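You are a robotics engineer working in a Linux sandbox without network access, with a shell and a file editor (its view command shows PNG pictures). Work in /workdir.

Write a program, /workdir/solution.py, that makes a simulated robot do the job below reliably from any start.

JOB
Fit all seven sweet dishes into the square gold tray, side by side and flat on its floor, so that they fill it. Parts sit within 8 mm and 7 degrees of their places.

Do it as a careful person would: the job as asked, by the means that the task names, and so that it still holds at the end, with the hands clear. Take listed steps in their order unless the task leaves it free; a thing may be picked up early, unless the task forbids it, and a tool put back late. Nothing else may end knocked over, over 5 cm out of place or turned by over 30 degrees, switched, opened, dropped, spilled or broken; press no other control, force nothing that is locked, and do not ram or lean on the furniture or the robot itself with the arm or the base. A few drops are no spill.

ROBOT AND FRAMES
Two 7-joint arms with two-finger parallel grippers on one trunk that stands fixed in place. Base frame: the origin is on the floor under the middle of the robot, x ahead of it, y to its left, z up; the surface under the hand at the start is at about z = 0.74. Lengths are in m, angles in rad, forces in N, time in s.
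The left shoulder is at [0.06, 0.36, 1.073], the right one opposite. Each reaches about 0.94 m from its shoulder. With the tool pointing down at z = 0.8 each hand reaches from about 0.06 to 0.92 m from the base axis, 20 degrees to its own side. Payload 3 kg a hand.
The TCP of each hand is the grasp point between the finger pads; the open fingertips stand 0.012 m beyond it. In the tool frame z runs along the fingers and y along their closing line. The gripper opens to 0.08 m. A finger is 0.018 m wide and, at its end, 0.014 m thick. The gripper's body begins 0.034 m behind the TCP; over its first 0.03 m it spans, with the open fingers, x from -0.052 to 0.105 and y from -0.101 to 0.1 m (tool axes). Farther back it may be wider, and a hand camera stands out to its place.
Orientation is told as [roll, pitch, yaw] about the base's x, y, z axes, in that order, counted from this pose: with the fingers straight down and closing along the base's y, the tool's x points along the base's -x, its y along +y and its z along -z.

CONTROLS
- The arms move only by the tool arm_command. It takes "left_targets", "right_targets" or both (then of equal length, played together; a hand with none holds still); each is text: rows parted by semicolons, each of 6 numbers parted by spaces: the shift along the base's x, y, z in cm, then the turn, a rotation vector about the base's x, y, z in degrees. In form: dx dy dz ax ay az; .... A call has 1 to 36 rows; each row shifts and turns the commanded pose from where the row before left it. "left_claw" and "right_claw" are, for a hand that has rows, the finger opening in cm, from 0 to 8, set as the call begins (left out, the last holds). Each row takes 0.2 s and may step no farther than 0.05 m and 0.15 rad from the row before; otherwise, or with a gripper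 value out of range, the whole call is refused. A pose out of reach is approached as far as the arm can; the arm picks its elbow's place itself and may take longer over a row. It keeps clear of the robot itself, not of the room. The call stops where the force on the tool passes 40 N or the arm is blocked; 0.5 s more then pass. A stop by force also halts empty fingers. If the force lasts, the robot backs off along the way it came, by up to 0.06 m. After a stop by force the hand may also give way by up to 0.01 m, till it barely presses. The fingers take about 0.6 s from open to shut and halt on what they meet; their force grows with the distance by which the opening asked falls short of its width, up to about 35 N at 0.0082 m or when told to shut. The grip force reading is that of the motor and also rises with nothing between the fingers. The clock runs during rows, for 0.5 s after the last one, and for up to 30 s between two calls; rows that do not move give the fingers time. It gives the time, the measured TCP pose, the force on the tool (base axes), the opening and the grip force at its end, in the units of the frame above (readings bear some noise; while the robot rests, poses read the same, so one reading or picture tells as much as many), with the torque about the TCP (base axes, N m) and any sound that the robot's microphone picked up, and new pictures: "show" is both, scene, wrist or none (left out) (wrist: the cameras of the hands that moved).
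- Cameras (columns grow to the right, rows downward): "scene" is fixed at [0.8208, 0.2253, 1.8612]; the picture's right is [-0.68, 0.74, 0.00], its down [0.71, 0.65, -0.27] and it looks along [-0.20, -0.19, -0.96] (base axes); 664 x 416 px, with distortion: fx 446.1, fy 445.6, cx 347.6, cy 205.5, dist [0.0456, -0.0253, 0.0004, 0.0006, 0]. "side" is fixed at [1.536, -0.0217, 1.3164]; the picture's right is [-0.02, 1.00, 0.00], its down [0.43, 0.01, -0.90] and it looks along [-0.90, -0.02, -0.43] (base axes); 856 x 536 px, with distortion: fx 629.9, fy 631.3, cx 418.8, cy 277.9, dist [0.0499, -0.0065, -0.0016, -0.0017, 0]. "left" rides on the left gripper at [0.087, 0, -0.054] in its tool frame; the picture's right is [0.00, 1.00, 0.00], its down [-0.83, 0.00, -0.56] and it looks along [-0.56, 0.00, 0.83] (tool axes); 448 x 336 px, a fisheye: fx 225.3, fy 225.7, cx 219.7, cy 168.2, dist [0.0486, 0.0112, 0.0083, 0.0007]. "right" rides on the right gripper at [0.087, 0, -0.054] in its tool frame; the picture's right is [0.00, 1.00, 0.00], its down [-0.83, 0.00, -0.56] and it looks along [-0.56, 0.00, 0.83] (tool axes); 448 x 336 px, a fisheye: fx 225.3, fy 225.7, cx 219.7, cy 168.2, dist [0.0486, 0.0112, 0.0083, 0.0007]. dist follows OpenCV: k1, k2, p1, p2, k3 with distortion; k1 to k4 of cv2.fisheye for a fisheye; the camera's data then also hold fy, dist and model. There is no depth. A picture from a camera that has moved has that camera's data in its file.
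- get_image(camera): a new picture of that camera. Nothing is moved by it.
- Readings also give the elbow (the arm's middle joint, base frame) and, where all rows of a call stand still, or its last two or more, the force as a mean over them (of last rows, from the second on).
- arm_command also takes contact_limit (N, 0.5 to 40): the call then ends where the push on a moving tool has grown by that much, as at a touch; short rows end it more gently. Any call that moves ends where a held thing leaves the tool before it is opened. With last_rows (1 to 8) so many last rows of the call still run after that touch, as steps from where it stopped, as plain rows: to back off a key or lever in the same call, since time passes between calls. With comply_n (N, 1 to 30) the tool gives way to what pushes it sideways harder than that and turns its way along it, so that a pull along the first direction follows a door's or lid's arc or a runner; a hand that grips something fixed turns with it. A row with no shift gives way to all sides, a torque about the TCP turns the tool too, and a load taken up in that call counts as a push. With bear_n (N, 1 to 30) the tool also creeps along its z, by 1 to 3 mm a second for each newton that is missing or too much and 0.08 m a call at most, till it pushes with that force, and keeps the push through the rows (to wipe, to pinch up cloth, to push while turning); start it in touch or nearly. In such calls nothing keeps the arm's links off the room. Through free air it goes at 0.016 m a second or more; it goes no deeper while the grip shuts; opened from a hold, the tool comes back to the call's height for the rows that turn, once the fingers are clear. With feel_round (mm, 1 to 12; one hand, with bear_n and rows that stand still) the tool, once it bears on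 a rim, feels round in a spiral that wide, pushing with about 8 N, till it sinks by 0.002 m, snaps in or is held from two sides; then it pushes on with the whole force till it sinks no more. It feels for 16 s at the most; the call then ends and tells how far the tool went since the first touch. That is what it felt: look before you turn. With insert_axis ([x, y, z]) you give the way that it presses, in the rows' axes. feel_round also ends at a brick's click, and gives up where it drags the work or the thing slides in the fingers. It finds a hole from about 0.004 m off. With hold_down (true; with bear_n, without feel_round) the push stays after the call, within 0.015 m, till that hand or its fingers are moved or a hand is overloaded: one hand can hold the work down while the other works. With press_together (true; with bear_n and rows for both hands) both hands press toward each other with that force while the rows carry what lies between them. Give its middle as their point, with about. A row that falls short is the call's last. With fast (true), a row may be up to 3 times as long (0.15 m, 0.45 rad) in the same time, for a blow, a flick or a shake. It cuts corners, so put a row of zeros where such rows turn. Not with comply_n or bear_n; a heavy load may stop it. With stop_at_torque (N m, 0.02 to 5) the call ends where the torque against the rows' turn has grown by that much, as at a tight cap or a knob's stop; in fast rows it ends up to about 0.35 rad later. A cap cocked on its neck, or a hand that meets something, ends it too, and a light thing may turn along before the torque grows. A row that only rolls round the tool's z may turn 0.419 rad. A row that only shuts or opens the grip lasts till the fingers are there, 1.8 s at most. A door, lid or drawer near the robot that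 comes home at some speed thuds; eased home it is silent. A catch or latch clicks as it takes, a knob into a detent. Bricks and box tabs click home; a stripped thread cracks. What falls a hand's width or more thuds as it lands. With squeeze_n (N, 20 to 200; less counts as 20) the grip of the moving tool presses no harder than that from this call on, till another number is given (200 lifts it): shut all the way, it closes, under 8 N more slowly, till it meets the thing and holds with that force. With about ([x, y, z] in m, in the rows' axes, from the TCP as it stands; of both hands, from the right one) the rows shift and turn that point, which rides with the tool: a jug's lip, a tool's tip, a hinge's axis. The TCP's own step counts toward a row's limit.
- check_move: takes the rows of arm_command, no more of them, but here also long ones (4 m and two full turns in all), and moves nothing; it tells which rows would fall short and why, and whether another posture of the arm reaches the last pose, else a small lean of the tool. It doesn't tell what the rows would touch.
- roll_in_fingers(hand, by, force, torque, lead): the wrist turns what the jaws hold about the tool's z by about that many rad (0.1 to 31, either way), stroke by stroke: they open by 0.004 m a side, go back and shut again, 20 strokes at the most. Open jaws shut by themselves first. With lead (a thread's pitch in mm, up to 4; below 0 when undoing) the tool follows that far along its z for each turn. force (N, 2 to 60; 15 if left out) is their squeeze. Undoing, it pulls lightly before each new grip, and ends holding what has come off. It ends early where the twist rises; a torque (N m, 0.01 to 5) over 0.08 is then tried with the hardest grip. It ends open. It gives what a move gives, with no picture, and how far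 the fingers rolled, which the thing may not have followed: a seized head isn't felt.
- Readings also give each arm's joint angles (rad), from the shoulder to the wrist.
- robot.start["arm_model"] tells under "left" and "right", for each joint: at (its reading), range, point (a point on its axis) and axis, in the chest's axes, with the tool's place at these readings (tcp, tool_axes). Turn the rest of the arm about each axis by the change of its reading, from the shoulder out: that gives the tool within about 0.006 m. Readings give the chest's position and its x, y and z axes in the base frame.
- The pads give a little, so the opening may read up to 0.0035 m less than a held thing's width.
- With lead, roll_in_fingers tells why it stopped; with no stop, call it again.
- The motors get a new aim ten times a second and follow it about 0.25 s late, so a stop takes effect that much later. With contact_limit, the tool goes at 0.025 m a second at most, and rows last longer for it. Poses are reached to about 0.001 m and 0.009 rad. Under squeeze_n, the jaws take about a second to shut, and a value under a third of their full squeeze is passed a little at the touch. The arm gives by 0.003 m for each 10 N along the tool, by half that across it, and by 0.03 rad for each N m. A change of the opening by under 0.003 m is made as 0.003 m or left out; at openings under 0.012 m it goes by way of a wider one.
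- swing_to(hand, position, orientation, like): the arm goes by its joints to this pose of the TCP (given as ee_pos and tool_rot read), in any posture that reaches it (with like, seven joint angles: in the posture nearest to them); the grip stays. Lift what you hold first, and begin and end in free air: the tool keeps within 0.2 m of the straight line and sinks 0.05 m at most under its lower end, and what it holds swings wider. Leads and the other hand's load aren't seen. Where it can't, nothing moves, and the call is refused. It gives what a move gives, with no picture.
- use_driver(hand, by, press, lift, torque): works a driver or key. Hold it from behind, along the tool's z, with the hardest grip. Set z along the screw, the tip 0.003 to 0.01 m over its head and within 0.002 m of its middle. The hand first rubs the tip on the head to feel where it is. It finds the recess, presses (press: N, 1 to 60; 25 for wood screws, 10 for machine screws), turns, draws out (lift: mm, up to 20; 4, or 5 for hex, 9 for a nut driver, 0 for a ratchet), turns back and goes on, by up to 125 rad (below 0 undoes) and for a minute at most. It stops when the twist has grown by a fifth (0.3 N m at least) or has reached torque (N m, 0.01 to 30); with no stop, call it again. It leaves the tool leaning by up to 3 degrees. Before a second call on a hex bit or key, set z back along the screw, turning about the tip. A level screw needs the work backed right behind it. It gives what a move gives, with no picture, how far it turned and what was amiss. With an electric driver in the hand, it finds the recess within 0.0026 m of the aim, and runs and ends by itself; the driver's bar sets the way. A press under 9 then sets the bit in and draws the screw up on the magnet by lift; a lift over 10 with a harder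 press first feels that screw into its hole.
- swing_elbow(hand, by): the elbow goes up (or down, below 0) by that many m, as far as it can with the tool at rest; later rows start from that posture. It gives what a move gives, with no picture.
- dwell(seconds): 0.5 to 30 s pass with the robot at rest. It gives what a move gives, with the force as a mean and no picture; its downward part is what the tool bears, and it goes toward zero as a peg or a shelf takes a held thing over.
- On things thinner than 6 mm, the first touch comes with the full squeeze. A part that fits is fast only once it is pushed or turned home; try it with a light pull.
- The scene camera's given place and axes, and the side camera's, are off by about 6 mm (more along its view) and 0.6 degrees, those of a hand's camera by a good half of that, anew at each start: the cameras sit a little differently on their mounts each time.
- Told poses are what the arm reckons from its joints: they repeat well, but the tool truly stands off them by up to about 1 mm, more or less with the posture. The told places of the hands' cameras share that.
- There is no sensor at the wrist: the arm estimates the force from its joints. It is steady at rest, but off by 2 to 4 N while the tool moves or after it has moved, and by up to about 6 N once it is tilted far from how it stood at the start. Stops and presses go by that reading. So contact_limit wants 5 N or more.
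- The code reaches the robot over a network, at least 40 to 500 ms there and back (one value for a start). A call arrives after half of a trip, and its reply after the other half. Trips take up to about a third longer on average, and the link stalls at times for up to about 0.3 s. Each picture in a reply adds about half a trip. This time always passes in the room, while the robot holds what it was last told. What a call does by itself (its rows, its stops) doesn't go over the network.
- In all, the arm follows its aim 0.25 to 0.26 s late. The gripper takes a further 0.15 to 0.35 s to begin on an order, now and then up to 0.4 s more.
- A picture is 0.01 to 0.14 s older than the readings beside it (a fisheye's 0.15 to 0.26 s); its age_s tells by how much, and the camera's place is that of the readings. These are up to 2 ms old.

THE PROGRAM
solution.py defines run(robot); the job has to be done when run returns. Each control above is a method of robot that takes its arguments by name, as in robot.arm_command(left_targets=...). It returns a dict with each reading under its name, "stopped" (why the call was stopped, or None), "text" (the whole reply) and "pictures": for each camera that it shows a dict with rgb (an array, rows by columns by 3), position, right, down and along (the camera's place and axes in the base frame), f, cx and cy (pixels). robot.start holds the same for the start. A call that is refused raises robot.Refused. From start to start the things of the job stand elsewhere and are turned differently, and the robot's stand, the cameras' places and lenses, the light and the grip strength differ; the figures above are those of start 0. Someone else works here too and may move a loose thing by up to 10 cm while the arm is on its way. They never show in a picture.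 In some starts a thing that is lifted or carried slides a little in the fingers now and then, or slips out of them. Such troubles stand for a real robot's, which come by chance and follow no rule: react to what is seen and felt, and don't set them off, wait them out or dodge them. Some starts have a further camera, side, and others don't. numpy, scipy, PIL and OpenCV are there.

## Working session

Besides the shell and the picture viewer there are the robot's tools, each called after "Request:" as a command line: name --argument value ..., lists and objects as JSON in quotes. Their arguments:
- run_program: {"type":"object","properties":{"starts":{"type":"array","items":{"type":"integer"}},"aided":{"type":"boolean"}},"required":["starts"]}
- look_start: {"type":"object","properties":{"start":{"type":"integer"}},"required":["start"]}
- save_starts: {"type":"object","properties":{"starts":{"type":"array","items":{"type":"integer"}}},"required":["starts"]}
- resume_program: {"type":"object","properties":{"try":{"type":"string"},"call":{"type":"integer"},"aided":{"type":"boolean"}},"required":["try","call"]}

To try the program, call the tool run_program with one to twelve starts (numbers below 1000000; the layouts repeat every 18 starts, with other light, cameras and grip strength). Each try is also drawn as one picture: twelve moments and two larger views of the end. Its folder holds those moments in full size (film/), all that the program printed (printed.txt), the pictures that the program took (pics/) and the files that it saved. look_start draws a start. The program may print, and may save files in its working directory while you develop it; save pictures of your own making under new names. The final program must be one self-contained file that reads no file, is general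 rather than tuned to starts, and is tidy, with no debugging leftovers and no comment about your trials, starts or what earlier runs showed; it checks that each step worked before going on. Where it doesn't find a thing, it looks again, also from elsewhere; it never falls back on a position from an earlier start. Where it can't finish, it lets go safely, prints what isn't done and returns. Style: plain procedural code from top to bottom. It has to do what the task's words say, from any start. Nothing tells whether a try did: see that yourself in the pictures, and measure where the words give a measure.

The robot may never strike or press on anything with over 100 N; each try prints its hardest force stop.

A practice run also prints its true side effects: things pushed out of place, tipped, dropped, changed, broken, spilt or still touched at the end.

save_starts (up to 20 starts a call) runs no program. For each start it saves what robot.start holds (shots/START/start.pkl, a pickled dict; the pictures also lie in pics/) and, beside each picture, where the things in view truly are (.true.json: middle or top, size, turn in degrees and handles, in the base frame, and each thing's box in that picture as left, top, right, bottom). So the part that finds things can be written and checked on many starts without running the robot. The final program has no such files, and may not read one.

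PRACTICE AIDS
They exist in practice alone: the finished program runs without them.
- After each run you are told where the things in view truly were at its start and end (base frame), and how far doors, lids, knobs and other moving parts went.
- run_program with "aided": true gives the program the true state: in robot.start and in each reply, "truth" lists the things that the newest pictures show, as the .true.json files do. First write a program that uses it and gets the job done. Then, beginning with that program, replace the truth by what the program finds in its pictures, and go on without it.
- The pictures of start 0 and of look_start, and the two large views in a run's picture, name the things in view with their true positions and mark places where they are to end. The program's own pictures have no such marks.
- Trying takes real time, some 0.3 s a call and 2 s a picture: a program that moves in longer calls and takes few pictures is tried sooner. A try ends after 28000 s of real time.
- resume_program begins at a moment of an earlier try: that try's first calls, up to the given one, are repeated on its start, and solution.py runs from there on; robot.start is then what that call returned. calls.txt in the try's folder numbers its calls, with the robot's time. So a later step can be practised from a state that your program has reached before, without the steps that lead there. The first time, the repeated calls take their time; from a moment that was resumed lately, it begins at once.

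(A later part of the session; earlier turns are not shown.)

```bash
cd /workdir && sed -n 420,1000p dev/core.py
```

```text
                index = np.append(index, 6 * (len(things) + cameras.index(view['camera'])) + np.arange(6))
            weight = (edges['strength'] / 0.05).clip(0, 1) ** 2 / (1 + (4 * edges['offset'] / reach) ** 2)
            normal[np.ix_(index, index)] += slopes.T @ (slopes * weight[:, None])
            pull[index] += slopes.T @ (weight * edges['offset'])
        state = state + np.linalg.solve(normal, pull)
        changes = state.reshape(-1, 6)
        for thing, start, base, change in zip(things, starts, frames, changes):
            thing['pose'] = base @ pose_at(change[:3], change[3:]) @ inverse(base) @ start
        for hand, mount in zip(cameras, changes[len(things):]):
            job['mount'][hand] = mount
            for view in views:
                if view['camera'] == hand:
                    view['pose'] = view['told'] @ pose_at(mount[:3], mount[3:])


def support(thing, views, others):
    """How well the pictures bear a pose out: from 0 to 1, by the share of rim points found on an edge."""
    sides, hits = [], []
    for view in views:
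        edges = measure_edges(thing, view, others, 3)
        if edges is not None:
            sides.append(edges['side'])
            hits.append((np.abs(edges['offset']) < 1.3) & (edges['strength'] > 0.015))
    if sum(map(len, hits)) < 20:
        return 0.0
    sides, hits = np.concatenate(sides), np.concatenate(hits)
    shares = [(hits[sides == side].sum() + 5 * hits.mean()) / ((sides == side).sum() + 5) for side in set(sides)]
    return float((hits.mean() + min(shares)) / 2)


FIXED = 1e-6
SLIDING = np.array([0.01, 0.01, FIXED, FIXED, FIXED, 0.1])  # flat on what it stands on
RESTING = np.array([0.0006, 0.0006, FIXED, FIXED, FIXED, 0.008])
FREE = np.array([0.01, 0.01, 0.01, 0.2, 0.2, 0.1])
IN_FINGERS = np.array([0.002, 0.0003, 0.002, 0.008, 0.08, 0.008])
WIDE, NARROW = (10, 10, 7, 5, 3, 2, 2), (4, 3, 2, 2)
SURE = 0.6


# ---------------------------------------------------------------- moving

def tool_pose(job, hand):
    pose = np.eye(4)
    pose[:3, :3] = Rotation.from_euler('xyz', job['reading'][hand + '_tool_rot']).as_matrix()
    pose[:3, 3] = job['reading'][hand + '_ee_pos']
    return pose @ DOWN


def tool_down(position, yaw=0.0, pitch=0.0):
    return flat_pose(*position, yaw) @ pose_at(turn=(0, pitch, 0)) @ DOWN


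def bearing(hand, pose):
    away = pose[:3, 3] - SHOULDER[hand]
    return np.arctan2(away[1], away[0]) + SPIN_MIDDLE[hand]


def spin(hand, pose):
    """About how far from its mid-range the last joint stands at a pose."""
    return wrap(yaw_of(pose) - bearing(hand, pose))


def stretch(hand, pose):
    """The distance from the shoulder to the wrist at a pose of the tool."""
    away = apply(pose, np.array([0, 0, -WRIST_BACK])) - SHOULDER[hand]
    along = away @ pose[:3, 2]
    return np.hypot(along, np.sqrt(away @ away - along ** 2) - WRIST_ASIDE)


def rows_between(hand, start, goal, step, turn_step):
    """Rows along the straight line; they turn the way round that the last joint allows."""
    swing = spin(hand, goal) + bearing(hand, goal) - spin(hand, start) - bearing(hand, start)
    lean = Rotation.from_matrix(flat_pose(0, 0, 0, -swing)[:3, :3] @ goal[:3, :3] @ start[:3, :3].T).as_rotvec()
    shift = goal[:3, 3] - start[:3, 3]
    count = int(max(np.linalg.norm(shift) / step, (abs(swing) + np.linalg.norm(lean)) / turn_step)) + 1
    turns = [Rotation.from_rotvec((0, 0, swing * part)) * Rotation.from_rotvec(lean * part)
             for part in np.linspace(0, 1, count + 1)]
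    return [' '.join(f'{value:.5f}' for value in (*(100 * shift / count), *(b * a.inv()).as_rotvec(degrees=True)))
            for a, b in zip(turns, turns[1:])]


def can_follow(job, hand, poses):
    """Whether the arm can go through these poses from where it stands."""
    poses = [job['aim'][hand]] + poses
    rows = [row for a, b in zip(poses, poses[1:]) for row in rows_between(hand, a, b, 0.3, 1.0)]
    return 'fall short' not in job['robot'].check_move(**{hand + '_targets': ';'.join(rows)})['text']


STILL = '0 0 0 0 0 0'


def move(job, hand, goal, **options):
    """Go straight to a pose and come to rest; tells whether the tool got there."""
    rows = rows_between(hand, job['aim'][hand], goal, 0.04, 0.14) + [STILL] * 2
    for first in range(0, len(rows), 36):
        job['reading'] = job['robot'].arm_command(**{hand + '_targets': ';'.join(rows[first:first + 36])}, **options)
        if job['reading']['stopped']:
            job['aim'][hand] = tool_pose(job, hand)
            return False
    job['aim'][hand] = goal
    distance, angle = apart(tool_pose(job, hand), goal)
    return distance < 0.003 and angle < 0.03


def set_fingers(job, hand, opening_cm):
    job['reading'] = job['robot'].arm_command(**{hand + '_targets': STILL, hand + '_claw': opening_cm})
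    if job['reading']['stopped']:
        job['aim'][hand] = tool_pose(job, hand)


def holds_knob(job, hand):
    return abs(job['reading'][hand + '_width'] - KNOB) < 0.004


def travel_height(job):
    return job['table'] + CARRY + KNOB_Z + 0.02


def rise(job, hand, height):
    pose = job['aim'][hand]
    return pose[2, 3] > height - 0.005 or move(job, hand, raised(pose, height - pose[2, 3]))


def park(job, hand):
    if apart(job['aim'][hand], tool_down(PARK[hand]))[0] > 0.01:
        rise(job, hand, travel_height(job))
        move(job, hand, tool_down(PARK[hand]))


def travel(job, hand, goal):
    """Take an empty hand to a pose, above all things on the way, with the other hand out of the way."""
    park(job, HANDS[1 - HANDS.index(hand)])
    height = travel_height(job)
    if not rise(job, hand, height):
        return False
    if goal[2, 3] < height and not move(job, hand, raised(goal, height - goal[2, 3])):
        return False
    return move(job, hand, goal)


# ---------------------------------------------------------------- surveying

def everything(job):
    return [job['tray']] + [dish for dish in job['dishes'] if not dish['lost']]


def table_plane(job, height):
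    return pose_at((0.6, 0.04, job['table'] + height))


TABLE_HALF = (0.38, 0.68)


def sweep(job):
    """Views of the whole table from both hands."""
    views = []
    for hand in HANDS:
        for x, y, z, pitch in SURVEY[hand]:
            travel(job, hand, tool_down((x, y, z), pitch=pitch))
            views.append(look(job, hand))
    return views


def find_tray(job, views):
    found = find_outlines(views, ['tray'], table_plane(job, TRAY_HEIGHT), TABLE_HALF, 3)
    for tray in found:
        fit(job, [tray], views, SLIDING, WIDE, [])
    return found[0] if found[0]['likeness'] > 0.4 else None


def calibrate(job):
    """Look at the tray with each hand turned various ways, and so find how the cameras sit on them."""
    views = []
    for hand in HANDS[::-1]:
        middle = job['tray']['pose'][:3, 3]
        for yaw, height, pitch in ((-1.3, 0.19, 0.15), (0.0, 0.15, 0.3), (1.3, 0.19, 0.15)):
            yaw += bearing(hand, job['tray']['pose']) - SPIN_MIDDLE[hand]
            travel(job, hand, tool_down(middle + (0, 0, height), yaw, pitch))
            views.append(look(job, hand))
    return views


def near_views(thing, views):
    return [view for view in views if np.linalg.norm(view['pose'][:2, 3] - thing['pose'][:2, 3]) < 0.36]


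def overlaps(thing, others):
    foot = footprint(thing['kind'], thing['pose'])
    return any(gap_between(foot, footprint(other['kind'], other['pose'])) < -0.004 for other in others)


def find_dishes(job, views):
    """The dishes that stand on the table, the surest first, no more of a kind than the set has."""
    found = find_outlines(views, list(CORNERS), table_plane(job, DISH_HEIGHT), TABLE_HALF, 4)
    dishes = []
    for dish in found:
        dish['support'] = 0
        if dish['likeness'] > 0.3 and not overlaps(dish, [job['tray']]):
            near = near_views(dish, views)
            fit(job, [dish], near, SLIDING, NARROW * 2, [job['tray']])
            dish['support'] = support(dish, near, [job['tray']])
    wanted = [kind for kind, *_ in SLOTS]
    for dish in sorted(found, key=lambda dish: -dish['support'] - dish['likeness']):
        family = dish['kind'].replace('back-', '')
        if dish['support'] > 0.5 and family in wanted and not overlaps(dish, dishes):
            wanted.remove(family)
            dishes.append({**dish, 'lost': False, 'seated': False, 'tries': 0})
    return dishes


def find_obstacles(job, views):
    """Places where every view shows something other than the table at the height of the gripper's body."""
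    points = plane_points(table_plane(job, 0.09), (0.5, 0.8), 0.01)
    golds = np.array([sample(goldness(view['image']), project(view, points)) for view in views])
    solid = np.isfinite(golds).any(0) & (np.nan_to_num(golds, nan=1).min(0) > 0.12)
    solid = cv2.morphologyEx(solid.astype(np.uint8), cv2.MORPH_CLOSE, np.ones((3, 3), np.uint8))
    solid = cv2.morphologyEx(solid, cv2.MORPH_OPEN, np.ones((7, 7), np.uint8))
    places = points[solid > cv2.erode(solid, np.ones((3, 3), np.uint8))][:, :2]
    return places[distance_outside(places, footprint('tray', job['tray']['pose'])) > 0.04]


def survey(job):
    """Find the tray, the seven dishes and what stands in the way; tells whether all were found."""
    views = sweep(job)
    job['tray'] = find_tray(job, views)
    if job['tray'] is None:
        return False
    views += calibrate(job)
    play = np.array([0.01, 0.01, 0.002, FIXED, FIXED, 0.1])
    fit(job, [job['tray']], near_views(job['tray'], views), play, (14,) + WIDE, [], calibrate=True)
    job['table'] = job['tray']['pose'][2, 3]
    views = [aim_view(job, view) for view in views]
    job['dishes'] = find_dishes(job, views)
    things = everything(job)
    fit(job, things, views, play * (1, 1, 0.2, 1, 1, 1), NARROW, things, calibrate=True)
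    job['table'] = job['tray']['pose'][2, 3]
    job['obstacles'] = find_obstacles(job, views + [look(job, 'scene')])
    return len(job['dishes']) == len(SLOTS)


def is_on_floor(job, pose):
    return np.abs(apply(inverse(job['tray']['pose']), pose[:3, 3])[:2]).max() < TRAY_HALF


def confirm(job, thing, views, play, reaches, frame=None):
    """Fit a thing from its last pose; the new pose is kept only if the views bear it out."""
    last, things = thing['pose'], everything(job)
    fit(job, [thing], views, play, reaches, things, frame)
    if support(thing, views, things) > SURE:
        return True
    thing['pose'] = last
    return False


def refind(job, dish, views, place):
    """Look for a dish in views of the area round a place: flat on the table or the tray's floor."""
    others = [thing for thing in everything(job) if thing is not dish]
    found = []
    for level in (0, TRAY_FLOOR):
        plane = pose_at((*place[:2], job['table'] + level + DISH_HEIGHT))
        found += [thing for thing in find_outlines(views, [dish['kind']], plane, (0.22, 0.22), 4)
                  if is_on_floor(job, thing['pose']) == (level > 0) and not overlaps(thing, others[1:])]
    for thing in found:
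        fit(job, [thing], views, SLIDING, WIDE, others)
        thing['support'] = support(thing, views, others)
    best = max(found, key=lambda thing: thing['support'], default=None)
    if best is None or best['support'] < SURE:
        return False
    dish.update(pose=best['pose'], lost=False)
    return True


def nearest_hand(place):
    return min(HANDS, key=lambda hand: np.linalg.norm(SHOULDER[hand][:2] - place[:2]))


def views_of(job, place, height, turns):
    """Views of a place from the nearer hand, turned by these angles from straight outward."""
    hand, views = nearest_hand(place), []
    away = place[:2] - SHOULDER[hand][:2]
    spot = SHOULDER[hand][:2] + away * np.clip(np.linalg.norm(away), 0.36, 0.74) / np.linalg.norm(away)
    spot[1] = np.clip(spot[1] - job['tray']['pose'][1, 3], -0.40, 0.45) + job['tray']['pose'][1, 3]
    for turn in turns:
        travel(job, hand, tool_down((*spot, job['table'] + height), np.arctan2(away[1], away[0]) + turn, 0.15))
        views.append(look(job, hand))
    return views


def search(job, dish):
    """Look for a dish round the place where it was last, and failing that on the whole table."""
    place = dish['pose'][:3, 3]
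    if refind(job, dish, views_of(job, place, 0.21, (-0.7, 0.7)), place):
        return True
    views = sweep(job)
    return any(refind(job, dish, views, np.array([x, y])) for x in (0.42, 0.78) for y in (-0.36, 0.04, 0.44))


# ---------------------------------------------------------------- planning

def slot_poses(job, quarter_turns):
    """The seven slots in the tray's frame: mirrored to suit the slanted dish, and turned."""
    mirror = -1 if any(dish['kind'] == 'back-slanted' for dish in job['dishes']) else 1
    spread = 1 + (TRAY_HALF - TRAY_WALL - 2 * UNIT) / (2 * UNIT) / 2
    return [(kind, flat_pose(0, 0, 0, quarter_turns * np.pi / 2)
             @ flat_pose(mirror * x * UNIT * spread, y * UNIT * spread, TRAY_FLOOR, mirror * np.radians(yaw)))
            for kind, x, y, yaw in SLOTS]


def grasp_pose(quarter_turns, pitch=0.0, roll=0.0):
    """The tool's pose in a dish's frame, with the pads on two faces of the knob."""
    return tool_down((0, 0, KNOB_Z), quarter_turns * np.pi / 2, pitch) @ pose_at(turn=(roll, 0, 0))


def pose_cost(job, hand, tool, knobs):
    """How ill a pose of the tool suits an arm; from 100 on it is out of reach or would touch something."""
    lengths = [stretch(hand, pose) for pose in (tool, raised(tool, CARRY))]
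    if max(lengths) > ARM_LENGTH - 0.003 or abs(spin(hand, tool)) > SPIN_RANGE - 0.15:
        return 100.0
    cost = 2 * max(0, 1 - (ARM_LENGTH - max(lengths)) / 0.025) + 0.3 * max(lengths)
    cost += 3 * max(0, abs(spin(hand, tool)) - 1.9) ** 2 + 0.05 * spin(hand, tool) ** 2
    points = apply(tool, HAND_POINTS)
    if len(job['obstacles']):
        clear = np.linalg.norm(points[:, None, :2] - job['obstacles'], axis=2).min()
        cost += 10 * max(0, 1 - clear / 0.04) ** 2 + 100 * (clear < 0.012)
    for top in knobs:
        cost += 100 * ((np.linalg.norm(points[:, :2] - top[:2], axis=1) < 0.03) & (points[:, 2] < top[2] + 0.003)).any()
    beyond = np.abs(points[:, 1] - job['tray']['pose'][1, 3]).max() - 0.5  # room that no view has shown to be free
    return cost + 40 * max(0, beyond)


def knob_tops(poses):
    return [apply(pose, np.array([0, 0, KNOB_Z + KNOB / 2])) for pose in poses]


def grasp_options(job, dish, goals, neighbours):
    """Ways to take a dish to one of the goals, the best first."""
    around = knob_tops([other['pose'] for other in job['dishes'] if other is not dish])
    ahead = knob_tops(neighbours)
    options = []
    for hand, quarter, pitch in itertools.product(HANDS, range(4), np.radians([0, -7, 7, -13, 13, -19, 19, -25, 25])):
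        taking, roll = min((pose_cost(job, hand, dish['pose'] @ grasp_pose(quarter, pitch, roll), around)
                            + 50 * abs(roll), roll) for roll in np.radians([0, -3, 3, -6, 6, -9, 9]))
        if taking >= 100:
            continue
        for goal, turn in itertools.product(goals, range(SYMMETRY[dish['kind']])):
            goal = goal @ flat_pose(0, 0, 0, 2 * np.pi * turn / SYMMETRY[dish['kind']])
            cost = taking + pose_cost(job, hand, goal @ grasp_pose(quarter, pitch), ahead) + 10 * abs(pitch)
            if cost < 100:
                options.append({'cost': cost, 'hand': hand, 'quarter': quarter, 'pitch': pitch, 'roll': roll, 'goal': goal})
    return sorted(options, key=lambda option: option['cost'])


def choose_slots(job):
    """Give each dish its slot, in that turn of the pattern which suits the arms best."""
    dishes = sorted(job['dishes'], key=lambda dish: [kind for kind, *_ in SLOTS].index(dish['kind'].replace('back-', '')))
    plans = []
    for quarter_turns in range(4):
        slots = slot_poses(job, quarter_turns)
        places = [job['tray']['pose'] @ pose for _, pose in slots]
        costs = {}
        for (i, dish), (j, (kind, _)) in itertools.product(enumerate(dishes), enumerate(slots)):
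            if dish['kind'].endswith(kind):
                options = grasp_options(job, dish, [places[j]], places[:j] + places[j + 1:])
                costs[i, j] = options[0]['cost'] if options else 30
                costs[i, j] += 2 * apart(dish['pose'], places[j])[0]
        for order in itertools.permutations(range(len(slots))):
            if all(pair in costs for pair in enumerate(order)):
                plans.append((sum(costs[pair] for pair in enumerate(order)), [slots[j][1] for j in order]))
    for dish, slot in zip(dishes, min(plans, key=lambda plan: plan[0])[1]):
        dish['slot'] = slot
    job['dishes'] = dishes


def best_place(job, dish):
    """The pose in the tray that leaves most room round this dish and those to come, and the gap round it."""
    into_tray = inverse(job['tray']['pose'])
    fixed = [footprint(other['kind'], into_tray @ other['pose']) for other in job['dishes']
             if other['seated'] and other is not dish]
    loose = [dish] + [other for other in job['dishes'] if not other['seated'] and other is not dish]

    def poses(shifts):
        return [pose_at((x / 1000, y / 1000, 0)) @ other['slot'] @ flat_pose(0, 0, 0, yaw / 60)
                for other, (x, y, yaw) in zip(loose, shifts.reshape(-1, 3))]

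    def gaps(foot, neighbours):
        return np.concatenate([TRAY_HALF - TRAY_WALL - np.abs(foot).ravel()]
                              + [distance_outside(foot, other) for other in neighbours]
                              + [distance_outside(other, foot) for other in neighbours])

    def crowding(shifts):
        feet = [footprint(other['kind'], pose) for other, pose in zip(loose, poses(shifts))]
        all_gaps = np.concatenate([gaps(foot, fixed + feet[:i]) for i, foot in enumerate(feet)])
        return np.log(np.exp(-all_gaps / 0.0006).sum()) + 0.002 * shifts @ shifts

    pose = poses(minimize(crowding, np.zeros(3 * len(loose)), options={'maxiter': 15, 'eps': 1e-3}).x)[0]
    return pose, gaps(footprint(dish['kind'], pose), fixed).min()


# ---------------------------------------------------------------- handling a dish

def carry_height(job, dish, goal):
    """The height for a dish's underside on its way: higher where it would pass close to an obstacle."""
    way = np.linspace(dish['pose'][:2, 3], goal[:2, 3], 30)
    radius = np.linalg.norm(FOOT[dish['kind']], axis=1).max()
    close = len(job['obstacles']) and np.linalg.norm(way[:, None] - job['obstacles'], axis=2).min() < radius + 0.02
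    return job['table'] + (0.125 if close else CARRY)


def at_level(pose, z):
    return raised(pose, z - pose[2, 3])


def choose_grasp(job, dish, goals):
    """The best way to take a dish to one of the goals that the arm says it can follow."""
    seated = [other['pose'] for other in job['dishes'] if other['seated']]
    for option in grasp_options(job, dish, goals, seated)[:12]:
        height = carry_height(job, dish, option['goal'])
        taking = dish['pose'] @ grasp_pose(option['quarter'], option['pitch'], option['roll'])
        setting = option['goal'] @ grasp_pose(option['quarter'], option['pitch'])
        way = [at_level(taking, height + KNOB_Z), taking, at_level(taking, height + KNOB_Z),
               at_level(setting, height + KNOB_Z), setting]
        park(job, HANDS[1 - HANDS.index(option['hand'])])
        if can_follow(job, option['hand'], way):
            return option
    return None


def pick(job, dish, option):
    """Take a dish by its knob; gives its pose in the tool's frame, or None."""
    hand = option['hand']
    grasp = grasp_pose(option['quarter'], option['pitch'], option['roll'])
    expected = dish['pose']
    if not travel(job, hand, expected @ raised(grasp, 0.032)):
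        return None
    if not confirm(job, dish, [look(job, hand)], SLIDING, WIDE):
        print(f"The {dish['kind']} dish is no longer where it was.")
        dish['lost'] = True
        return None
    if apart(dish['pose'], expected)[0] > 0.004 and not move(job, hand, dish['pose'] @ raised(grasp, 0.032)):
        return None
    if not move(job, hand, dish['pose'] @ grasp, contact_limit=8):
        return None
    error = inverse(tool_pose(job, hand)) @ dish['pose'] @ grasp
    set_fingers(job, hand, 0)
    if not holds_knob(job, hand):
        dish['lost'] = True
        return None
    # The pads centre the knob and square it up; only what lies in their plane is left of the error.
    error = pose_at(error[:3, 3] * (1, 0, 1), turn_of(error) * (0, 1, 0))
    return error @ inverse(grasp_pose(option['quarter'], option['pitch']))


def measure_grip(job, hand, dish, grip, view):
    """The held dish's pose in the tool's frame as the view shows it; None if it can't be made out."""
    dish['pose'] = view['tool'] @ grip
    if not confirm(job, dish, [view], IN_FINGERS, WIDE, view['tool']):
        return None
    return inverse(view['tool']) @ dish['pose']


def update_tray(job, views):
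    """Measure the tray and the dishes in it anew; tells whether the tray is where it was."""
    last = job['tray']['pose']
    if not confirm(job, job['tray'], views, RESTING, NARROW):
        return False
    for dish in job['dishes']:
        if dish['seated']:
            dish['pose'] = job['tray']['pose'] @ inverse(last) @ dish['pose']
            confirm(job, dish, views, RESTING, NARROW)
    return True


def lower_into_tray(job, hand, dish, grip, goal):
    """Bring a held dish down onto the tray's floor in steps, looking before each; tells whether it got there."""
    turn = flat_pose(0, 0, 0, round(yaw_of(inverse(job['tray']['pose'] @ dish['slot']) @ goal) / (np.pi / 2)) * np.pi / 2)
    place = None
    for height in (DISH_HEIGHT + 0.007, 0.0003):
        view = look(job, hand)
        measured = measure_grip(job, hand, dish, grip, view)
        grip = grip if measured is None else measured
        update_tray(job, [view])
        if place is None:
            place, gap = best_place(job, dish)
        target = raised(job['tray']['pose'] @ place @ turn, height) @ inverse(grip)
        if height < 0.01:
            move(job, hand, at_level(target, job['aim'][hand][2, 3]))
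        if not move(job, hand, target, contact_limit=8) and not holds_knob(job, hand):
            return False
    measure_grip(job, hand, dish, grip, look(job, hand))
    return True


def is_in_slot(job, dish):
    error = inverse(job['tray']['pose'] @ dish['slot']) @ dish['pose']
    return (np.linalg.norm(error[:2, 3]) < 0.006 and abs(error[2, 3]) < 0.002 and tilt_of(error) < 0.04
            and abs(wrap(yaw_of(error), 2 * np.pi / SYMMETRY[dish['kind']])) < 0.08)


def bring(job, dish):
    """One attempt to take a dish to its slot."""
    option = choose_grasp(job, dish, [job['tray']['pose'] @ dish['slot']])
    if option is None:
        print(f"No way to take the {dish['kind']} dish.")
        return
    hand, height = option['hand'], carry_height(job, dish, option['goal'])
    grip = pick(job, dish, option)
    if grip is not None:
        carried = (move(job, hand, at_level(job['aim'][hand], height + KNOB_Z))
                   and move(job, hand, at_level(option['goal'], height) @ inverse(grip))
                   and lower_into_tray(job, hand, dish, grip, option['goal']))
        if not holds_knob(job, hand):
            print(f"The {dish['kind']} dish slipped out of the fingers.")
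            dish.update(pose=tool_pose(job, hand) @ grip, lost=True)
    set_fingers(job, hand, OPENING_CM)
    rise(job, hand, travel_height(job))
    if grip is not None and not dish['lost']:
        view = look(job, hand)
        dish['pose'] = flat_pose(*dish['pose'][:2, 3], job['table'] + TRAY_FLOOR, yaw_of(dish['pose']))
        update_tray(job, [view])
        dish['lost'] = not confirm(job, dish, [view], SLIDING, NARROW)
        dish['seated'] = not dish['lost'] and is_in_slot(job, dish)


# ---------------------------------------------------------------- the job

def run(robot):
    job = {'robot': robot, 'reading': robot.start, 'table': TABLE_Z, 'dishes': [], 'tray': None,
           'mount': {hand: np.zeros(6) for hand in HANDS}}
    job['aim'] = {hand: tool_pose(job, hand) for hand in HANDS}
    for hand in HANDS:
        set_fingers(job, hand, OPENING_CM)
    if not (survey(job) or survey(job)):
        print('Not done: not all things were found.')
        return
    choose_slots(job)
    while True:
        waiting = [dish for dish in job['dishes'] if not dish['seated'] and dish['tries'] < 5]
        if not waiting:
            break
        dish = waiting[0]
        dish['tries'] += 1
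        if not dish['lost'] or search(job, dish):
            bring(job, dish)
    views_of(job, job['tray']['pose'][:3, 3], 0.19, (-0.8, 0.8))
    for hand in HANDS:
        park(job, hand)
    print('seated:', [dish['seated'] for dish in job['dishes']])
```

```bash
cd /workdir && cat dev/wrap.py && ls runs runs/004_start0 && cat runs/004_start0/printed.txt | head -300
```

```text
# ================= development wrapper (never part of the final program)
import pickle as _pk, time as _tm, traceback as _tb, copy as _cp
_LOG = []
_run, _look, _move, _confirm, _support = run, look, move, confirm, support
def _fmt(p): return '(%.4f %.4f %.4f yaw %.1f tilt %.1f)' % (*p[:3, 3], np.degrees(yaw_of(p)), np.degrees(tilt_of(p)))
def _state(job):
    return _cp.deepcopy({k: job.get(k) for k in ('tray', 'dishes', 'mount', 'table', 'obstacles')})
_JOB = {}
def look(job, camera):
    _JOB['job'] = job
    if _LOG: _LOG[-1]['after'] = _state(job)
    v = _look(job, camera)
    _LOG.append({'view': {k: x for k, x in v.items() if k != 'image'}, 'before': _state(job), 't': job['reading']['t'], 'truth': _JOB.get('truth')})
    print('  look', len(_LOG) - 1, camera, 't', job['reading']['t'])
    return v
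def move(job, hand, goal, **o):
    ok = _move(job, hand, goal, **o)
    r = job['reading']
    if not ok or o:
        d, a = apart(tool_pose(job, hand), goal)
        print('  move', hand, 't', r['t'], 'ok' if ok else 'FAILED', r['stopped'], 'err %.1f mm %.2f deg' % (d * 1000, np.degrees(a)), 'z %.4f' % r[hand + '_ee_pos'][2], 'F', r[hand + '_wrist_force'], 'w', r[hand + '_width'], '' if ok else r['text'][:300].replace('\n', ' | '))
    snd = [l for l in r['text'].split('\n') if 'sound' in l or 'heard' in l]
    if snd: print('  SOUND', snd)
    return ok
def confirm(job, thing, views, play, reaches, frame=None):
    last = thing['pose']; ok = _confirm(job, thing, views, play, reaches, frame)
    e = inverse(frame if frame is not None else last) @ thing['pose'] @ inverse(last) @ (frame if frame is not None else last)
    print('    confirm', thing['kind'], 'HELD' if frame is not None else '', 'ok' if ok else 'NO', '%.2f' % _JOB.get('s', -1), 'd', np.round(e[:3, 3] * 1000, 1), np.round(np.degrees(turn_of(e)), 1))
    return ok
def support(thing, views, others):
    s = _support(thing, views, others); _JOB['s'] = s
    return s
def _traced(name, show):
    f = globals().get(name)
    if f is None: return
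    def g(*a, **k):
        t = _tm.process_time(); r = f(*a, **k)
        print(name, '%.1fs' % (_tm.process_time() - t), show(a, r)); return r
    globals()[name] = g
_traced('survey', lambda a, r: '%s table %.4f mounts %s obstacles %d\n' % (r, a[0]['table'], {h: np.round(np.r_[m[:3] * 1000, np.degrees(m[3:])], 2).tolist() for h, m in a[0]['mount'].items()}, len(a[0].get('obstacles', []))) + '\n'.join('   %s %s like %.2f sup %.2f' % (d['kind'], _fmt(d['pose']), d.get('likeness', 0), d.get('support', 0)) for d in [a[0]['tray']] + a[0]['dishes'] if d))
_traced('choose_slots', lambda a, r: '')
_traced('choose_grasp', lambda a, r: '%s %s' % (a[1]['kind'], r and {k: (round(float(v), 2) if not isinstance(v, str) else v) for k, v in r.items() if k != 'goal'}))
_traced('best_place', lambda a, r: '%s gap %.1f mm' % (a[1]['kind'], r[1] * 1000))
_traced('refind', lambda a, r: '%s %s %s' % (a[1]['kind'], r, _fmt(a[1]['pose'])))
_traced('bring', lambda a, r: '=== %s seated %s lost %s %s' % (a[1]['kind'], a[1]['seated'], a[1]['lost'], _fmt(a[1]['pose'])))
class _Robot:
    def __init__(s, r): s.r = r; s.start = r.start; s.Refused = r.Refused
    def __getattr__(s, n):
        def f(**k):
            out = getattr(s.r, n)(**k)
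            if n == 'get_image': _JOB['truth'] = out.get('truth')
            if n == 'check_move' and 'short' in out['text']: print('  check:', out['text'][:260])
            return out
        return f
def run(robot):
    try:
        _run(_Robot(robot))
    except Exception:
        print(_tb.format_exc())
    if _LOG: _LOG[-1]['after'] = _state(_JOB['job'])
    _pk.dump(_LOG, open('log.pkl', 'wb'))
    print('CPU %.0f s' % _tm.process_time())
runs:
002_start0
003_start0
004_start0

runs/004_start0:
calls.txt
film
film.png
log.pkl
pics
printed.txt
solution.py
  look 0 left t 8.7
  look 1 left t 12.1
  look 2 left t 15.7
  look 3 left t 19.0
  look 4 right t 24.7
  look 5 right t 28.0
  look 6 right t 31.2
  look 7 right t 34.5
  look 8 right t 40.1
  look 9 right t 44.2
  look 10 right t 48.4
  look 11 left t 57.6
  look 12 left t 61.8
  look 13 left t 65.9
  look 14 scene t 65.9
survey 9.1s True table 0.7398 mounts {'left': [-0.3, 2.52, 1.54, 0.14, -0.03, 0.28], 'right': [0.78, -2.75, 7.25, -0.47, -0.01, -0.42]} obstacles 215
   tray (0.6525 0.0242 0.7398 yaw 0.1 tilt 0.0) like 1.00 sup 0.00
   large (0.6425 -0.2060 0.7396 yaw 173.5 tilt 0.0) like 0.95 sup 1.00
   square (0.6916 0.4312 0.7406 yaw 27.9 tilt 0.0) like 1.00 sup 0.93
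   large (0.6682 0.2054 0.7400 yaw 2.5 tilt 0.0) like 0.93 sup 0.99
   medium (0.5678 -0.4437 0.7396 yaw -20.2 tilt 0.0) like 0.90 sup 1.00
   slanted (0.7633 -0.4481 0.7398 yaw 91.7 tilt 0.0) like 0.82 sup 1.00
   small (0.4824 0.2425 0.7400 yaw -176.7 tilt 0.0) like 0.86 sup 0.93
   small (0.8367 0.2280 0.7397 yaw 70.7 tilt 0.0) like 0.80 sup 0.98
choose_slots 4.6s 
choose_grasp 0.1s large {'cost': 0.39, 'hand': 'right', 'quarter': 2.0, 'pitch': 0.0, 'roll': 0.0}
  look 15 right t 86.7
    confirm large  ok 0.96 d [-0.2 -0.6 -0. ] [ 0.  -0.   0.1]
  move right t 89.9 ok None err 1.6 mm 0.19 deg z 0.7861 F [2.4, -0.8, 3.0] w 0.0316 
  look 16 right t 97.1
    confirm large HELD ok 0.87 d [-0.2  0.3 -0.4] [-0.3  0.1  0.1]
    confirm tray  ok 0.95 d [-0.1  0.2  0. ] [ 0.  -0.   0.1]
best_place 0.4s large gap 2.4 mm
  move right t 100.7 ok None err 1.8 mm 0.22 deg z 0.8257 F [0.6, -0.2, -1.2] w 0.0159 
  look 17 right t 100.7
    confirm large HELD ok 0.83 d [-0.3  0.2  0.1] [-0.1  0.3 -0.2]
    confirm tray  NO 0.00 d [-0. -0.  0.] [-0. -0.  0.]
  move right t 105.5 ok None err 1.4 mm 0.07 deg z 0.7944 F [5.8, -1.4, 0.7] w 0.0159 
  look 18 right t 105.5
    confirm large HELD ok 0.88 d [0.2 0.1 0.4] [-0.1  0.4 -0.2]
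  look 19 right t 109.5
    confirm tray  ok 0.99 d [-0.2  0.2  0. ] [ 0.  -0.  -0.2]
    confirm large  ok 1.00 d [-0.1  0.4  0. ] [ 0.   0.  -0.1]
bring 0.7s === large seated True lost False (0.5769 0.0236 0.7478 yaw -89.8 tilt 0.0)
choose_grasp 0.1s large {'cost': 0.58, 'hand': 'left', 'quarter': 0.0, 'pitch': 0.0, 'roll': 0.0}
  look 20 left t 119.7
    confirm large  ok 1.00 d [0.3 0.4 0. ] [ 0.  -0.  -0.1]
  move left t 122.9 ok None err 1.5 mm 0.18 deg z 0.7847 F [-0.7, 2.1, -0.6] w 0.0318 
  look 21 left t 132.0
    confirm large HELD ok 0.97 d [0.6 0.2 0.4] [-0.3 -0.1 -0.1]
    confirm tray  ok 0.86 d [-0.1 -0.4  0. ] [-0.  0.  0.]
    confirm large  ok 1.00 d [-0.1 -0.  -0. ] [-0.   0.  -0.1]
best_place 0.3s large gap 2.7 mm
  move left t 135.5 FAILED None err 3.2 mm 0.18 deg z 0.8228 F [0.9, 2.4, -5.2] w 0.0159 t: 135.5 | left_ee_pos: [0.6498, 0.1009, 0.8228] | left_tool_rot: [-0.004, 0.002, 3.14] | left_wrist_force: [0.9, 2.4, -5.2] | left_mean force: [1.06, 2.1, -4.45] | left_torque: [-0.01, 0.05, 0.06] | left_width: 0.0159 | left_grasp_force: 35.7 | left_joint angles: [0.382, 0.632, 0.033, 1.841, -0.038, 0.67, -2.705] | 
  look 22 left t 135.5
    confirm large HELD ok 1.00 d [-0.2  0.1 -0.1] [-0.1  0.   0.1]
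    confirm tray  NO 0.00 d [0. 0. 0.] [-0.  0.  0.]
  move left t 137.8 FAILED None err 3.1 mm 0.43 deg z 0.8228 F [1.0, 2.4, -5.2] w 0.0159 t: 137.8 | left_ee_pos: [0.6498, 0.1009, 0.8228] | left_tool_rot: [-0.004, 0.002, 3.138] | left_wrist_force: [1.0, 2.4, -5.2] | left_mean force: [0.95, 2.41, -5.24] | left_torque: [-0.01, 0.04, 0.06] | left_width: 0.0159 | left_grasp_force: 35.0 | left_joint angles: [0.382, 0.632, 0.033, 1.841, -0.038, 0.67, -2.704
  move left t 140.3 FAILED stopped in row 3 (left hand): the force on the tool changed by as much as was asked; the commanded pose now lies on the row's line, as far along as the tool got err 1.3 mm 0.48 deg z 0.7929 F [1.8, 0.9, -2.8] w 0.0159 t: 140.3 | left_ee_pos: [0.6495, 0.0999, 0.7929] | left_tool_rot: [0.0, 0.002, -3.14] | left_wrist_force: [1.8, 0.9, -2.8] | left_mean force: [1.61, -0.12, 0.35] | left_torque: [-0.18, 0.08, 0.12] | left_width: 0.0159 | left_grasp_force: 35.0 | left_joint angles: [0.379, 0.693, 0.038, 1.826, -0.044, 0.623, -2.697] | 
  look 23 left t 140.3
    confirm large HELD ok 0.97 d [-0.1 -0.1  0.4] [ 0.2 -0.1 -0.2]
  look 24 left t 144.3
    confirm tray  ok 0.77 d [-0.   0.4  0. ] [-0.  0.  0.]
    confirm large  ok 1.00 d [-0.1  0.2 -0. ] [ 0.  -0.  -0.1]
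    confirm large  ok 1.00 d [-0.8 -0.7 -0. ] [ 0.   0.  -0.2]
bring 0.6s === large seated True lost False (0.6512 0.1001 0.7478 yaw -180.0 tilt 0.0)
choose_grasp 0.1s medium {'cost': 3.39, 'hand': 'right', 'quarter': 3.0, 'pitch': 0.0, 'roll': 0.0}
  look 25 right t 157.3
    confirm medium  ok 1.00 d [ 0.9 -1.3  0. ] [-0.  -0.  -0.2]
  move right t 160.6 ok None err 2.1 mm 0.25 deg z 0.7845 F [1.4, -0.4, 1.0] w 0.0319 
  look 26 right t 171.3
    confirm medium HELD ok 1.00 d [0.4 0.9 0.4] [-0.2  0.2  0. ]
    confirm tray  NO 0.00 d [ 0.  0. -0.] [ 0.  0. -0.]
best_place 0.2s medium gap 3.0 mm
  move right t 174.8 ok None err 1.8 mm 0.25 deg z 0.8254 F [1.3, -2.0, -0.2] w 0.0158 
  look 27 right t 174.8
    confirm medium HELD ok 1.00 d [-0.1  0.4  0.2] [-0.1 -0.1 -0.1]
    confirm tray  NO 0.00 d [ 0.  0. -0.] [ 0.  0. -0.]
  move right t 179.5 ok None err 1.8 mm 0.32 deg z 0.7933 F [0.1, -0.7, 0.1] w 0.0158 
  look 28 right t 179.5
    confirm medium HELD ok 1.00 d [-0.2 -0.3  0.1] [ 0.1 -0.1  0. ]
  look 29 right t 183.4
    confirm tray  NO 0.00 d [ 0.  0. -0.] [ 0.  0. -0.]
    confirm medium  ok 1.00 d [-0.3  0.9 -0. ] [-0.  -0.  -0.1]
bring 0.6s === medium seated True lost False (0.7259 -0.0486 0.7478 yaw -134.8 tilt 0.0)
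choose_grasp 0.1s slanted {'cost': 1.97, 'hand': 'right', 'quarter': 2.0, 'pitch': 0.0, 'roll': 0.0}
  look 30 right t 193.2
    confirm slanted  ok 1.00 d [-0.7 -0.2 -0. ] [-0.  -0.   0.2]
  move right t 196.4 ok None err 1.3 mm 0.59 deg z 0.7862 F [-1.8, -2.4, 1.6] w 0.0318 
  look 31 right t 203.4
    confirm slanted HELD ok 1.00 d [0.2 0.2 0. ] [-0.2 -0.1 -0.1]
    confirm tray  ok 1.00 d [ 0.8 -0.2  0. ] [0. 0. 0.]
    confirm large  ok 1.00 d [ 0.1 -0.1  0. ] [0. 0. 0.]
    confirm large  ok 1.00 d [-0.1 -0.4  0. ] [ 0. -0.  0.]
    confirm medium  NO 0.00 d [ 0. -0.  0.] [ 0. -0. -0.]
best_place 0.2s slanted gap 2.5 mm
  move right t 206.8 ok None err 1.0 mm 0.40 deg z 0.8256 F [-0.1, 0.5, -1.1] w 0.0158 
  look 32 right t 206.8
    confirm slanted HELD ok 1.00 d [ 0.3  0.3 -0.1] [-0.4 -0.1 -0. ]
    confirm tray  ok 1.00 d [-0.1  0.1 -0. ] [ 0. -0. -0.]
    confirm large  ok 1.00 d [-0.1 -0.1  0. ] [ 0. -0.  0.]
    confirm large  ok 1.00 d [ 0.1 -0.2  0. ] [0.  0.  0.2]
    confirm medium  NO 0.00 d [0. 0. 0.] [-0.  0. -0.]
  move right t 211.7 ok None err 1.0 mm 0.29 deg z 0.7945 F [-0.5, -1.0, 1.1] w 0.0158 
  look 33 right t 211.7
    confirm slanted HELD ok 1.00 d [-0.1 -0.1 -0.3] [ 0.1 -0.4 -0.1]
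  look 34 right t 215.7
    confirm tray  ok 0.91 d [ 0.2 -0.3  0. ] [ 0. -0. -0.]
    confirm large  ok 1.00 d [0.1 0.1 0. ] [0. 0. 0.]
    confirm large  ok 1.00 d [-0.  0. -0.] [-0.  -0.  -0.1]
    confirm medium  ok 1.00 d [-1.2  0.   0. ] [-0.  -0.   0.1]
    confirm slanted  ok 1.00 d [-0.1  0.5  0. ] [-0.  -0.  -0.2]
bring 0.7s === slanted seated True lost False (0.6245 -0.0591 0.7478 yaw -179.8 tilt 0.0)
choose_grasp 0.1s square {'cost': 0.84, 'hand': 'left', 'quarter': 3.0, 'pitch': 0.0, 'roll': 0.0}
  look 35 left t 225.5
    confirm square  NO 0.56 d [0. 0. 0.] [ 0. -0. -0.]
The square dish is no longer where it was.
bring 0.2s === square seated False lost True (0.6916 0.4312 0.7406 yaw 27.9 tilt 0.0)
  look 36 left t 231.3
  look 37 left t 235.5
refind 1.1s square True (0.6916 0.4316 0.7398 yaw 27.8 tilt 0.0)
choose_grasp 0.1s square {'cost': 0.86, 'hand': 'left', 'quarter': 3.0, 'pitch': 0.0, 'roll': 0.0}
  look 38 left t 243.5
    confirm square  ok 0.64 d [-0.1 -0.7 -0. ] [ 0.  -0.   0.3]
  move left t 246.8 ok None err 1.4 mm 0.23 deg z 0.7862 F [-0.7, 1.3, 0.6] w 0.0319 
  move left t 250.0 FAILED stopped in row 4 (left hand): the held thing left the tool; the commanded pose is now the measured one err 1.2 mm 0.23 deg z 0.8587 F [2.3, 2.8, -1.8] w 0.0 t: 250.0 | left_ee_pos: [0.6925, 0.4303, 0.8587] | left_tool_rot: [0.002, 0.002, -1.084] | left_wrist_force: [2.3, 2.8, -1.8] | left_mean force: [1.91, 2.62, -1.9] | left_torque: [-0.22, 0.37, -0.01] | left_width: 0.0 | left_grasp_force: 27.2 | left_joint angles: [-0.012, 0.546, -0.103, 1.88, 0.077, 0.719, -1.243] | 
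The square dish slipped out of the fingers.
bring 0.2s === square seated False lost True (0.6920 0.4314 0.8123 yaw 27.9 tilt 0.1)
  look 39 left t 255.3
  look 40 left t 259.5
refind 1.0s square True (0.6842 0.4250 0.7398 yaw 39.2 tilt 0.0)
choose_grasp 0.1s square {'cost': 0.37, 'hand': 'left', 'quarter': 3.0, 'pitch': 0.0, 'roll': 0.0}
  look 41 left t 267.2
    confirm square  NO 0.57 d [0. 0. 0.] [-0. -0. -0.]
The square dish is no longer where it was.
bring 0.1s === square seated False lost True (0.6842 0.4250 0.7398 yaw 39.2 tilt 0.0)
  look 42 left t 272.8
  look 43 left t 276.9
refind 0.9s square True (0.6843 0.4251 0.7398 yaw 39.3 tilt 0.0)
choose_grasp 0.1s square {'cost': 0.37, 'hand': 'left', 'quarter': 3.0, 'pitch': 0.0, 'roll': 0.0}
  look 44 left t 284.5
    confirm square  NO 0.51 d [-0. -0.  0.] [ 0. -0. -0.]
The square dish is no longer where it was.
bring 0.1s === square seated False lost True (0.6843 0.4251 0.7398 yaw 39.3 tilt 0.0)
  look 45 left t 290.1
  look 46 left t 294.1
refind 1.1s square True (0.6843 0.4249 0.7398 yaw 39.3 tilt 0.0)
choose_grasp 0.1s square {'cost': 0.37, 'hand': 'left', 'quarter': 3.0, 'pitch': 0.0, 'roll': 0.0}
  look 47 left t 301.8
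    confirm square  ok 0.61 d [ 0.2 -0.4 -0. ] [0.  0.  0.2]
  move left t 305.0 ok None err 1.6 mm 0.18 deg z 0.7873 F [1.9, 2.5, -1.3] w 0.032 
  look 48 left t 312.0
    confirm square HELD ok 0.73 d [ 2.7 -0.1  0.2] [-0.1  1.8 -0.3]
    confirm tray  ok 1.00 d [-0.1  0.2 -0. ] [-0.   0.   0.1]
    confirm large  ok 1.00 d [-0. -0. -0.] [0. 0. 0.]
    confirm large  ok 1.00 d [0.4 0.5 0. ] [-0.   0.  -0.2]
    confirm medium  ok 1.00 d [-0.3 -0.1 -0. ] [ 0.   0.  -0.1]
    confirm slanted  ok 1.00 d [ 0.4  0.  -0. ] [-0.  -0.   0.1]
best_place 0.1s square gap 3.0 mm
  move left t 315.4 ok None err 1.5 mm 0.24 deg z 0.8287 F [-0.3, 2.8, -2.3] w 0.0158 
  look 49 left t 315.4
    confirm square HELD NO 0.55 d [0. 0. 0.] [-0. -0. -0.]
    confirm tray  ok 1.00 d [ 0. -0.  0.] [ 0.   0.  -0.1]
    confirm large  ok 1.00 d [ 0.3 -0.   0. ] [0. 0. 0.]
    confirm large  ok 1.00 d [-0.   0.2 -0. ] [-0.  0.  0.]
    confirm medium  ok 1.00 d [-0.   0.5  0. ] [-0.  -0.   0.1]
    confirm slanted  ok 1.00 d [0.2 0.7 0. ] [-0.  -0.  -0.1]
  move left t 320.2 ok None err 1.5 mm 0.23 deg z 0.7970 F [1.4, 2.1, -1.2] w 0.0158 
  look 50 left t 320.2
    confirm square HELD ok 0.79 d [-1.5  0.2 -1.6] [-0.3 -3.4 -0.1]
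  look 51 left t 324.1
    confirm tray  ok 1.00 d [-0.5 -0.2 -0. ] [-0.  0.  0.]
    confirm large  ok 1.00 d [-0.2  0.2 -0. ] [0.  0.  0.1]
    confirm large  ok 1.00 d [-0.1 -0.1  0. ] [-0.   0.   0.1]
    confirm medium  ok 0.98 d [ 0.4  0.1 -0. ] [-0.   0.  -0.3]
    confirm slanted  ok 1.00 d [-0.3 -0.6 -0. ] [-0.  -0.   0.2]
    confirm square  NO 0.56 d [-0.  0.  0.] [ 0.  0. -0.]
bring 0.6s === square seated False lost True (0.7111 0.0231 0.7478 yaw 45.3 tilt 0.0)
choose_grasp 0.1s small {'cost': 0.52, 'hand': 'left', 'quarter': 2.0, 'pitch': 0.0, 'roll': 0.0}
  look 52 left t 330.1
    confirm small  ok 1.00 d [-0.5 -0.3 -0. ] [-0.  -0.  -0.1]
  move left t 333.3 ok None err 1.5 mm 0.17 deg z 0.7872 F [-0.3, 2.4, 1.3] w 0.0318 
  look 53 left t 342.5
    confirm small HELD ok 1.00 d [-0.4  0.  -0.2] [-0.   0.8  0. ]
    confirm tray  ok 1.00 d [-0.5  0.1  0. ] [-0.  -0.  -0.2]
    confirm large  ok 1.00 d [ 0.1 -0.1  0. ] [ 0.  -0.  -0.2]
    confirm large  ok 1.00 d [ 0.2 -0.3 -0. ] [0.  0.  0.1]
    confirm medium  ok 1.00 d [ 0.  0. -0.] [ 0.   0.  -0.3]
    confirm slanted  ok 1.00 d [-0.1  0.1 -0. ] [-0.   0.  -0.2]
best_place 0.1s small gap 3.0 mm
  move left t 345.9 ok None err 2.4 mm 0.05 deg z 0.8291 F [1.9, 2.4, -1.0] w 0.0158 
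  look 54 left t 345.9
    confirm small HELD ok 1.00 d [ 0.5  0.1 -0.4] [-0.  -0.3  0. ]
    confirm tray  ok 1.00 d [ 0.  -0.2  0. ] [-0.   0.   0.2]
    confirm large  ok 1.00 d [-0.1  0.1 -0. ] [-0.  -0.   0.2]
    confirm large  ok 1.00 d [-0.1 -0.3  0. ] [-0.  0. -0.]
    confirm medium  ok 1.00 d [-0.   0.1 -0. ] [-0. -0. -0.]
    confirm slanted  ok 1.00 d [ 0.1 -0.1 -0. ] [ 0.  -0.  -0.2]
  move left t 350.7 ok None err 2.6 mm 0.37 deg z 0.7970 F [1.1, 2.9, -2.1] w 0.0158 
  look 55 left t 350.7
    confirm small HELD ok 1.00 d [ 0.  -0.2  0.6] [ 0.2  0.1 -0. ]
  look 56 left t 354.9
    confirm tray  ok 0.91 d [-0.2  0.4 -0. ] [ 0. -0. -0.]
    confirm large  ok 1.00 d [ 0.  -0.1 -0. ] [ 0.   0.  -0.1]
    confirm large  ok 1.00 d [ 0.   0.4 -0. ] [ 0.  0. -0.]
    confirm medium  ok 1.00 d [-0.1 -0.1 -0. ] [-0.  0. -0.]
    confirm slanted  ok 0.97 d [-0.4  0.1 -0. ] [-0.   0.   0.2]
    confirm small  ok 1.00 d [-0.3  0.2 -0. ] [-0.  -0.  -0.1]
bring 0.6s === small seated True lost False (0.6515 -0.0115 0.7478 yaw 0.4 tilt 0.0)
choose_grasp 0.1s small {'cost': 1.53, 'hand': 'left', 'quarter': 2.0, 'pitch': 0.0, 'roll': 0.0}
  look 57 left t 360.9
    confirm small  ok 1.00 d [-0.5  0.1 -0. ] [-0.  -0.   0.2]
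  move left t 364.2 ok None err 2.3 mm 0.29 deg z 0.7878 F [0.1, 1.2, -2.1] w 0.0318 
  look 58 left t 369.8
    confirm small HELD ok 0.98 d [ 0.6  0.3 -1.1] [-0.2  0.3  0.1]
    confirm tray  NO 0.00 d [0. 0. 0.] [ 0. -0. -0.]
best_place 0.2s small gap 2.8 mm
  move left t 373.3 ok None err 2.4 mm 0.20 deg z 0.8292 F [0.8, 0.9, -3.4] w 0.0158 
  look 59 left t 373.3
    confirm small HELD ok 1.00 d [-0.3  0.   0.3] [-0.  -0.6 -0. ]
    confirm tray  NO 0.00 d [0. 0. 0.] [ 0. -0. -0.]
  move left t 378.0 ok None err 2.0 mm 0.17 deg z 0.7974 F [0.6, 2.0, -1.7] w 0.0158 
  look 60 left t 378.0
    confirm small HELD ok 1.00 d [-0.2 -0.   0.4] [0.  0.1 0. ]
  look 61 left t 382.1
    confirm tray  ok 1.00 d [ 0.8 -0.   0. ] [ 0.  0. -0.]
    confirm large  ok 1.00 d [ 0.4 -0.   0. ] [ 0.  0. -0.]
    confirm large  ok 1.00 d [-0.2  0.9 -0. ] [-0.   0.   0.1]
    confirm medium  ok 0.86 d [ 0.4 -0.2  0. ] [ 0.   0.  -0.1]
    confirm slanted  ok 0.82 d [-0.2  0.4  0. ] [-0.  -0.   0.1]
    confirm small  ok 0.97 d [ 0.2 -1.   0. ] [ 0. -0.  0.]
    confirm small  ok 1.00 d [-0.1  0.4 -0. ] [-0.  -0.   0.1]
bring 0.6s === small seated True lost False (0.7444 0.0822 0.7478 yaw 89.9 tilt 0.0)
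  look 62 left t 384.9
  look 63 left t 389.3
seated: [np.True_, np.True_, np.True_, np.True_, False, np.True_, np.True_]
CPU 23 s
```

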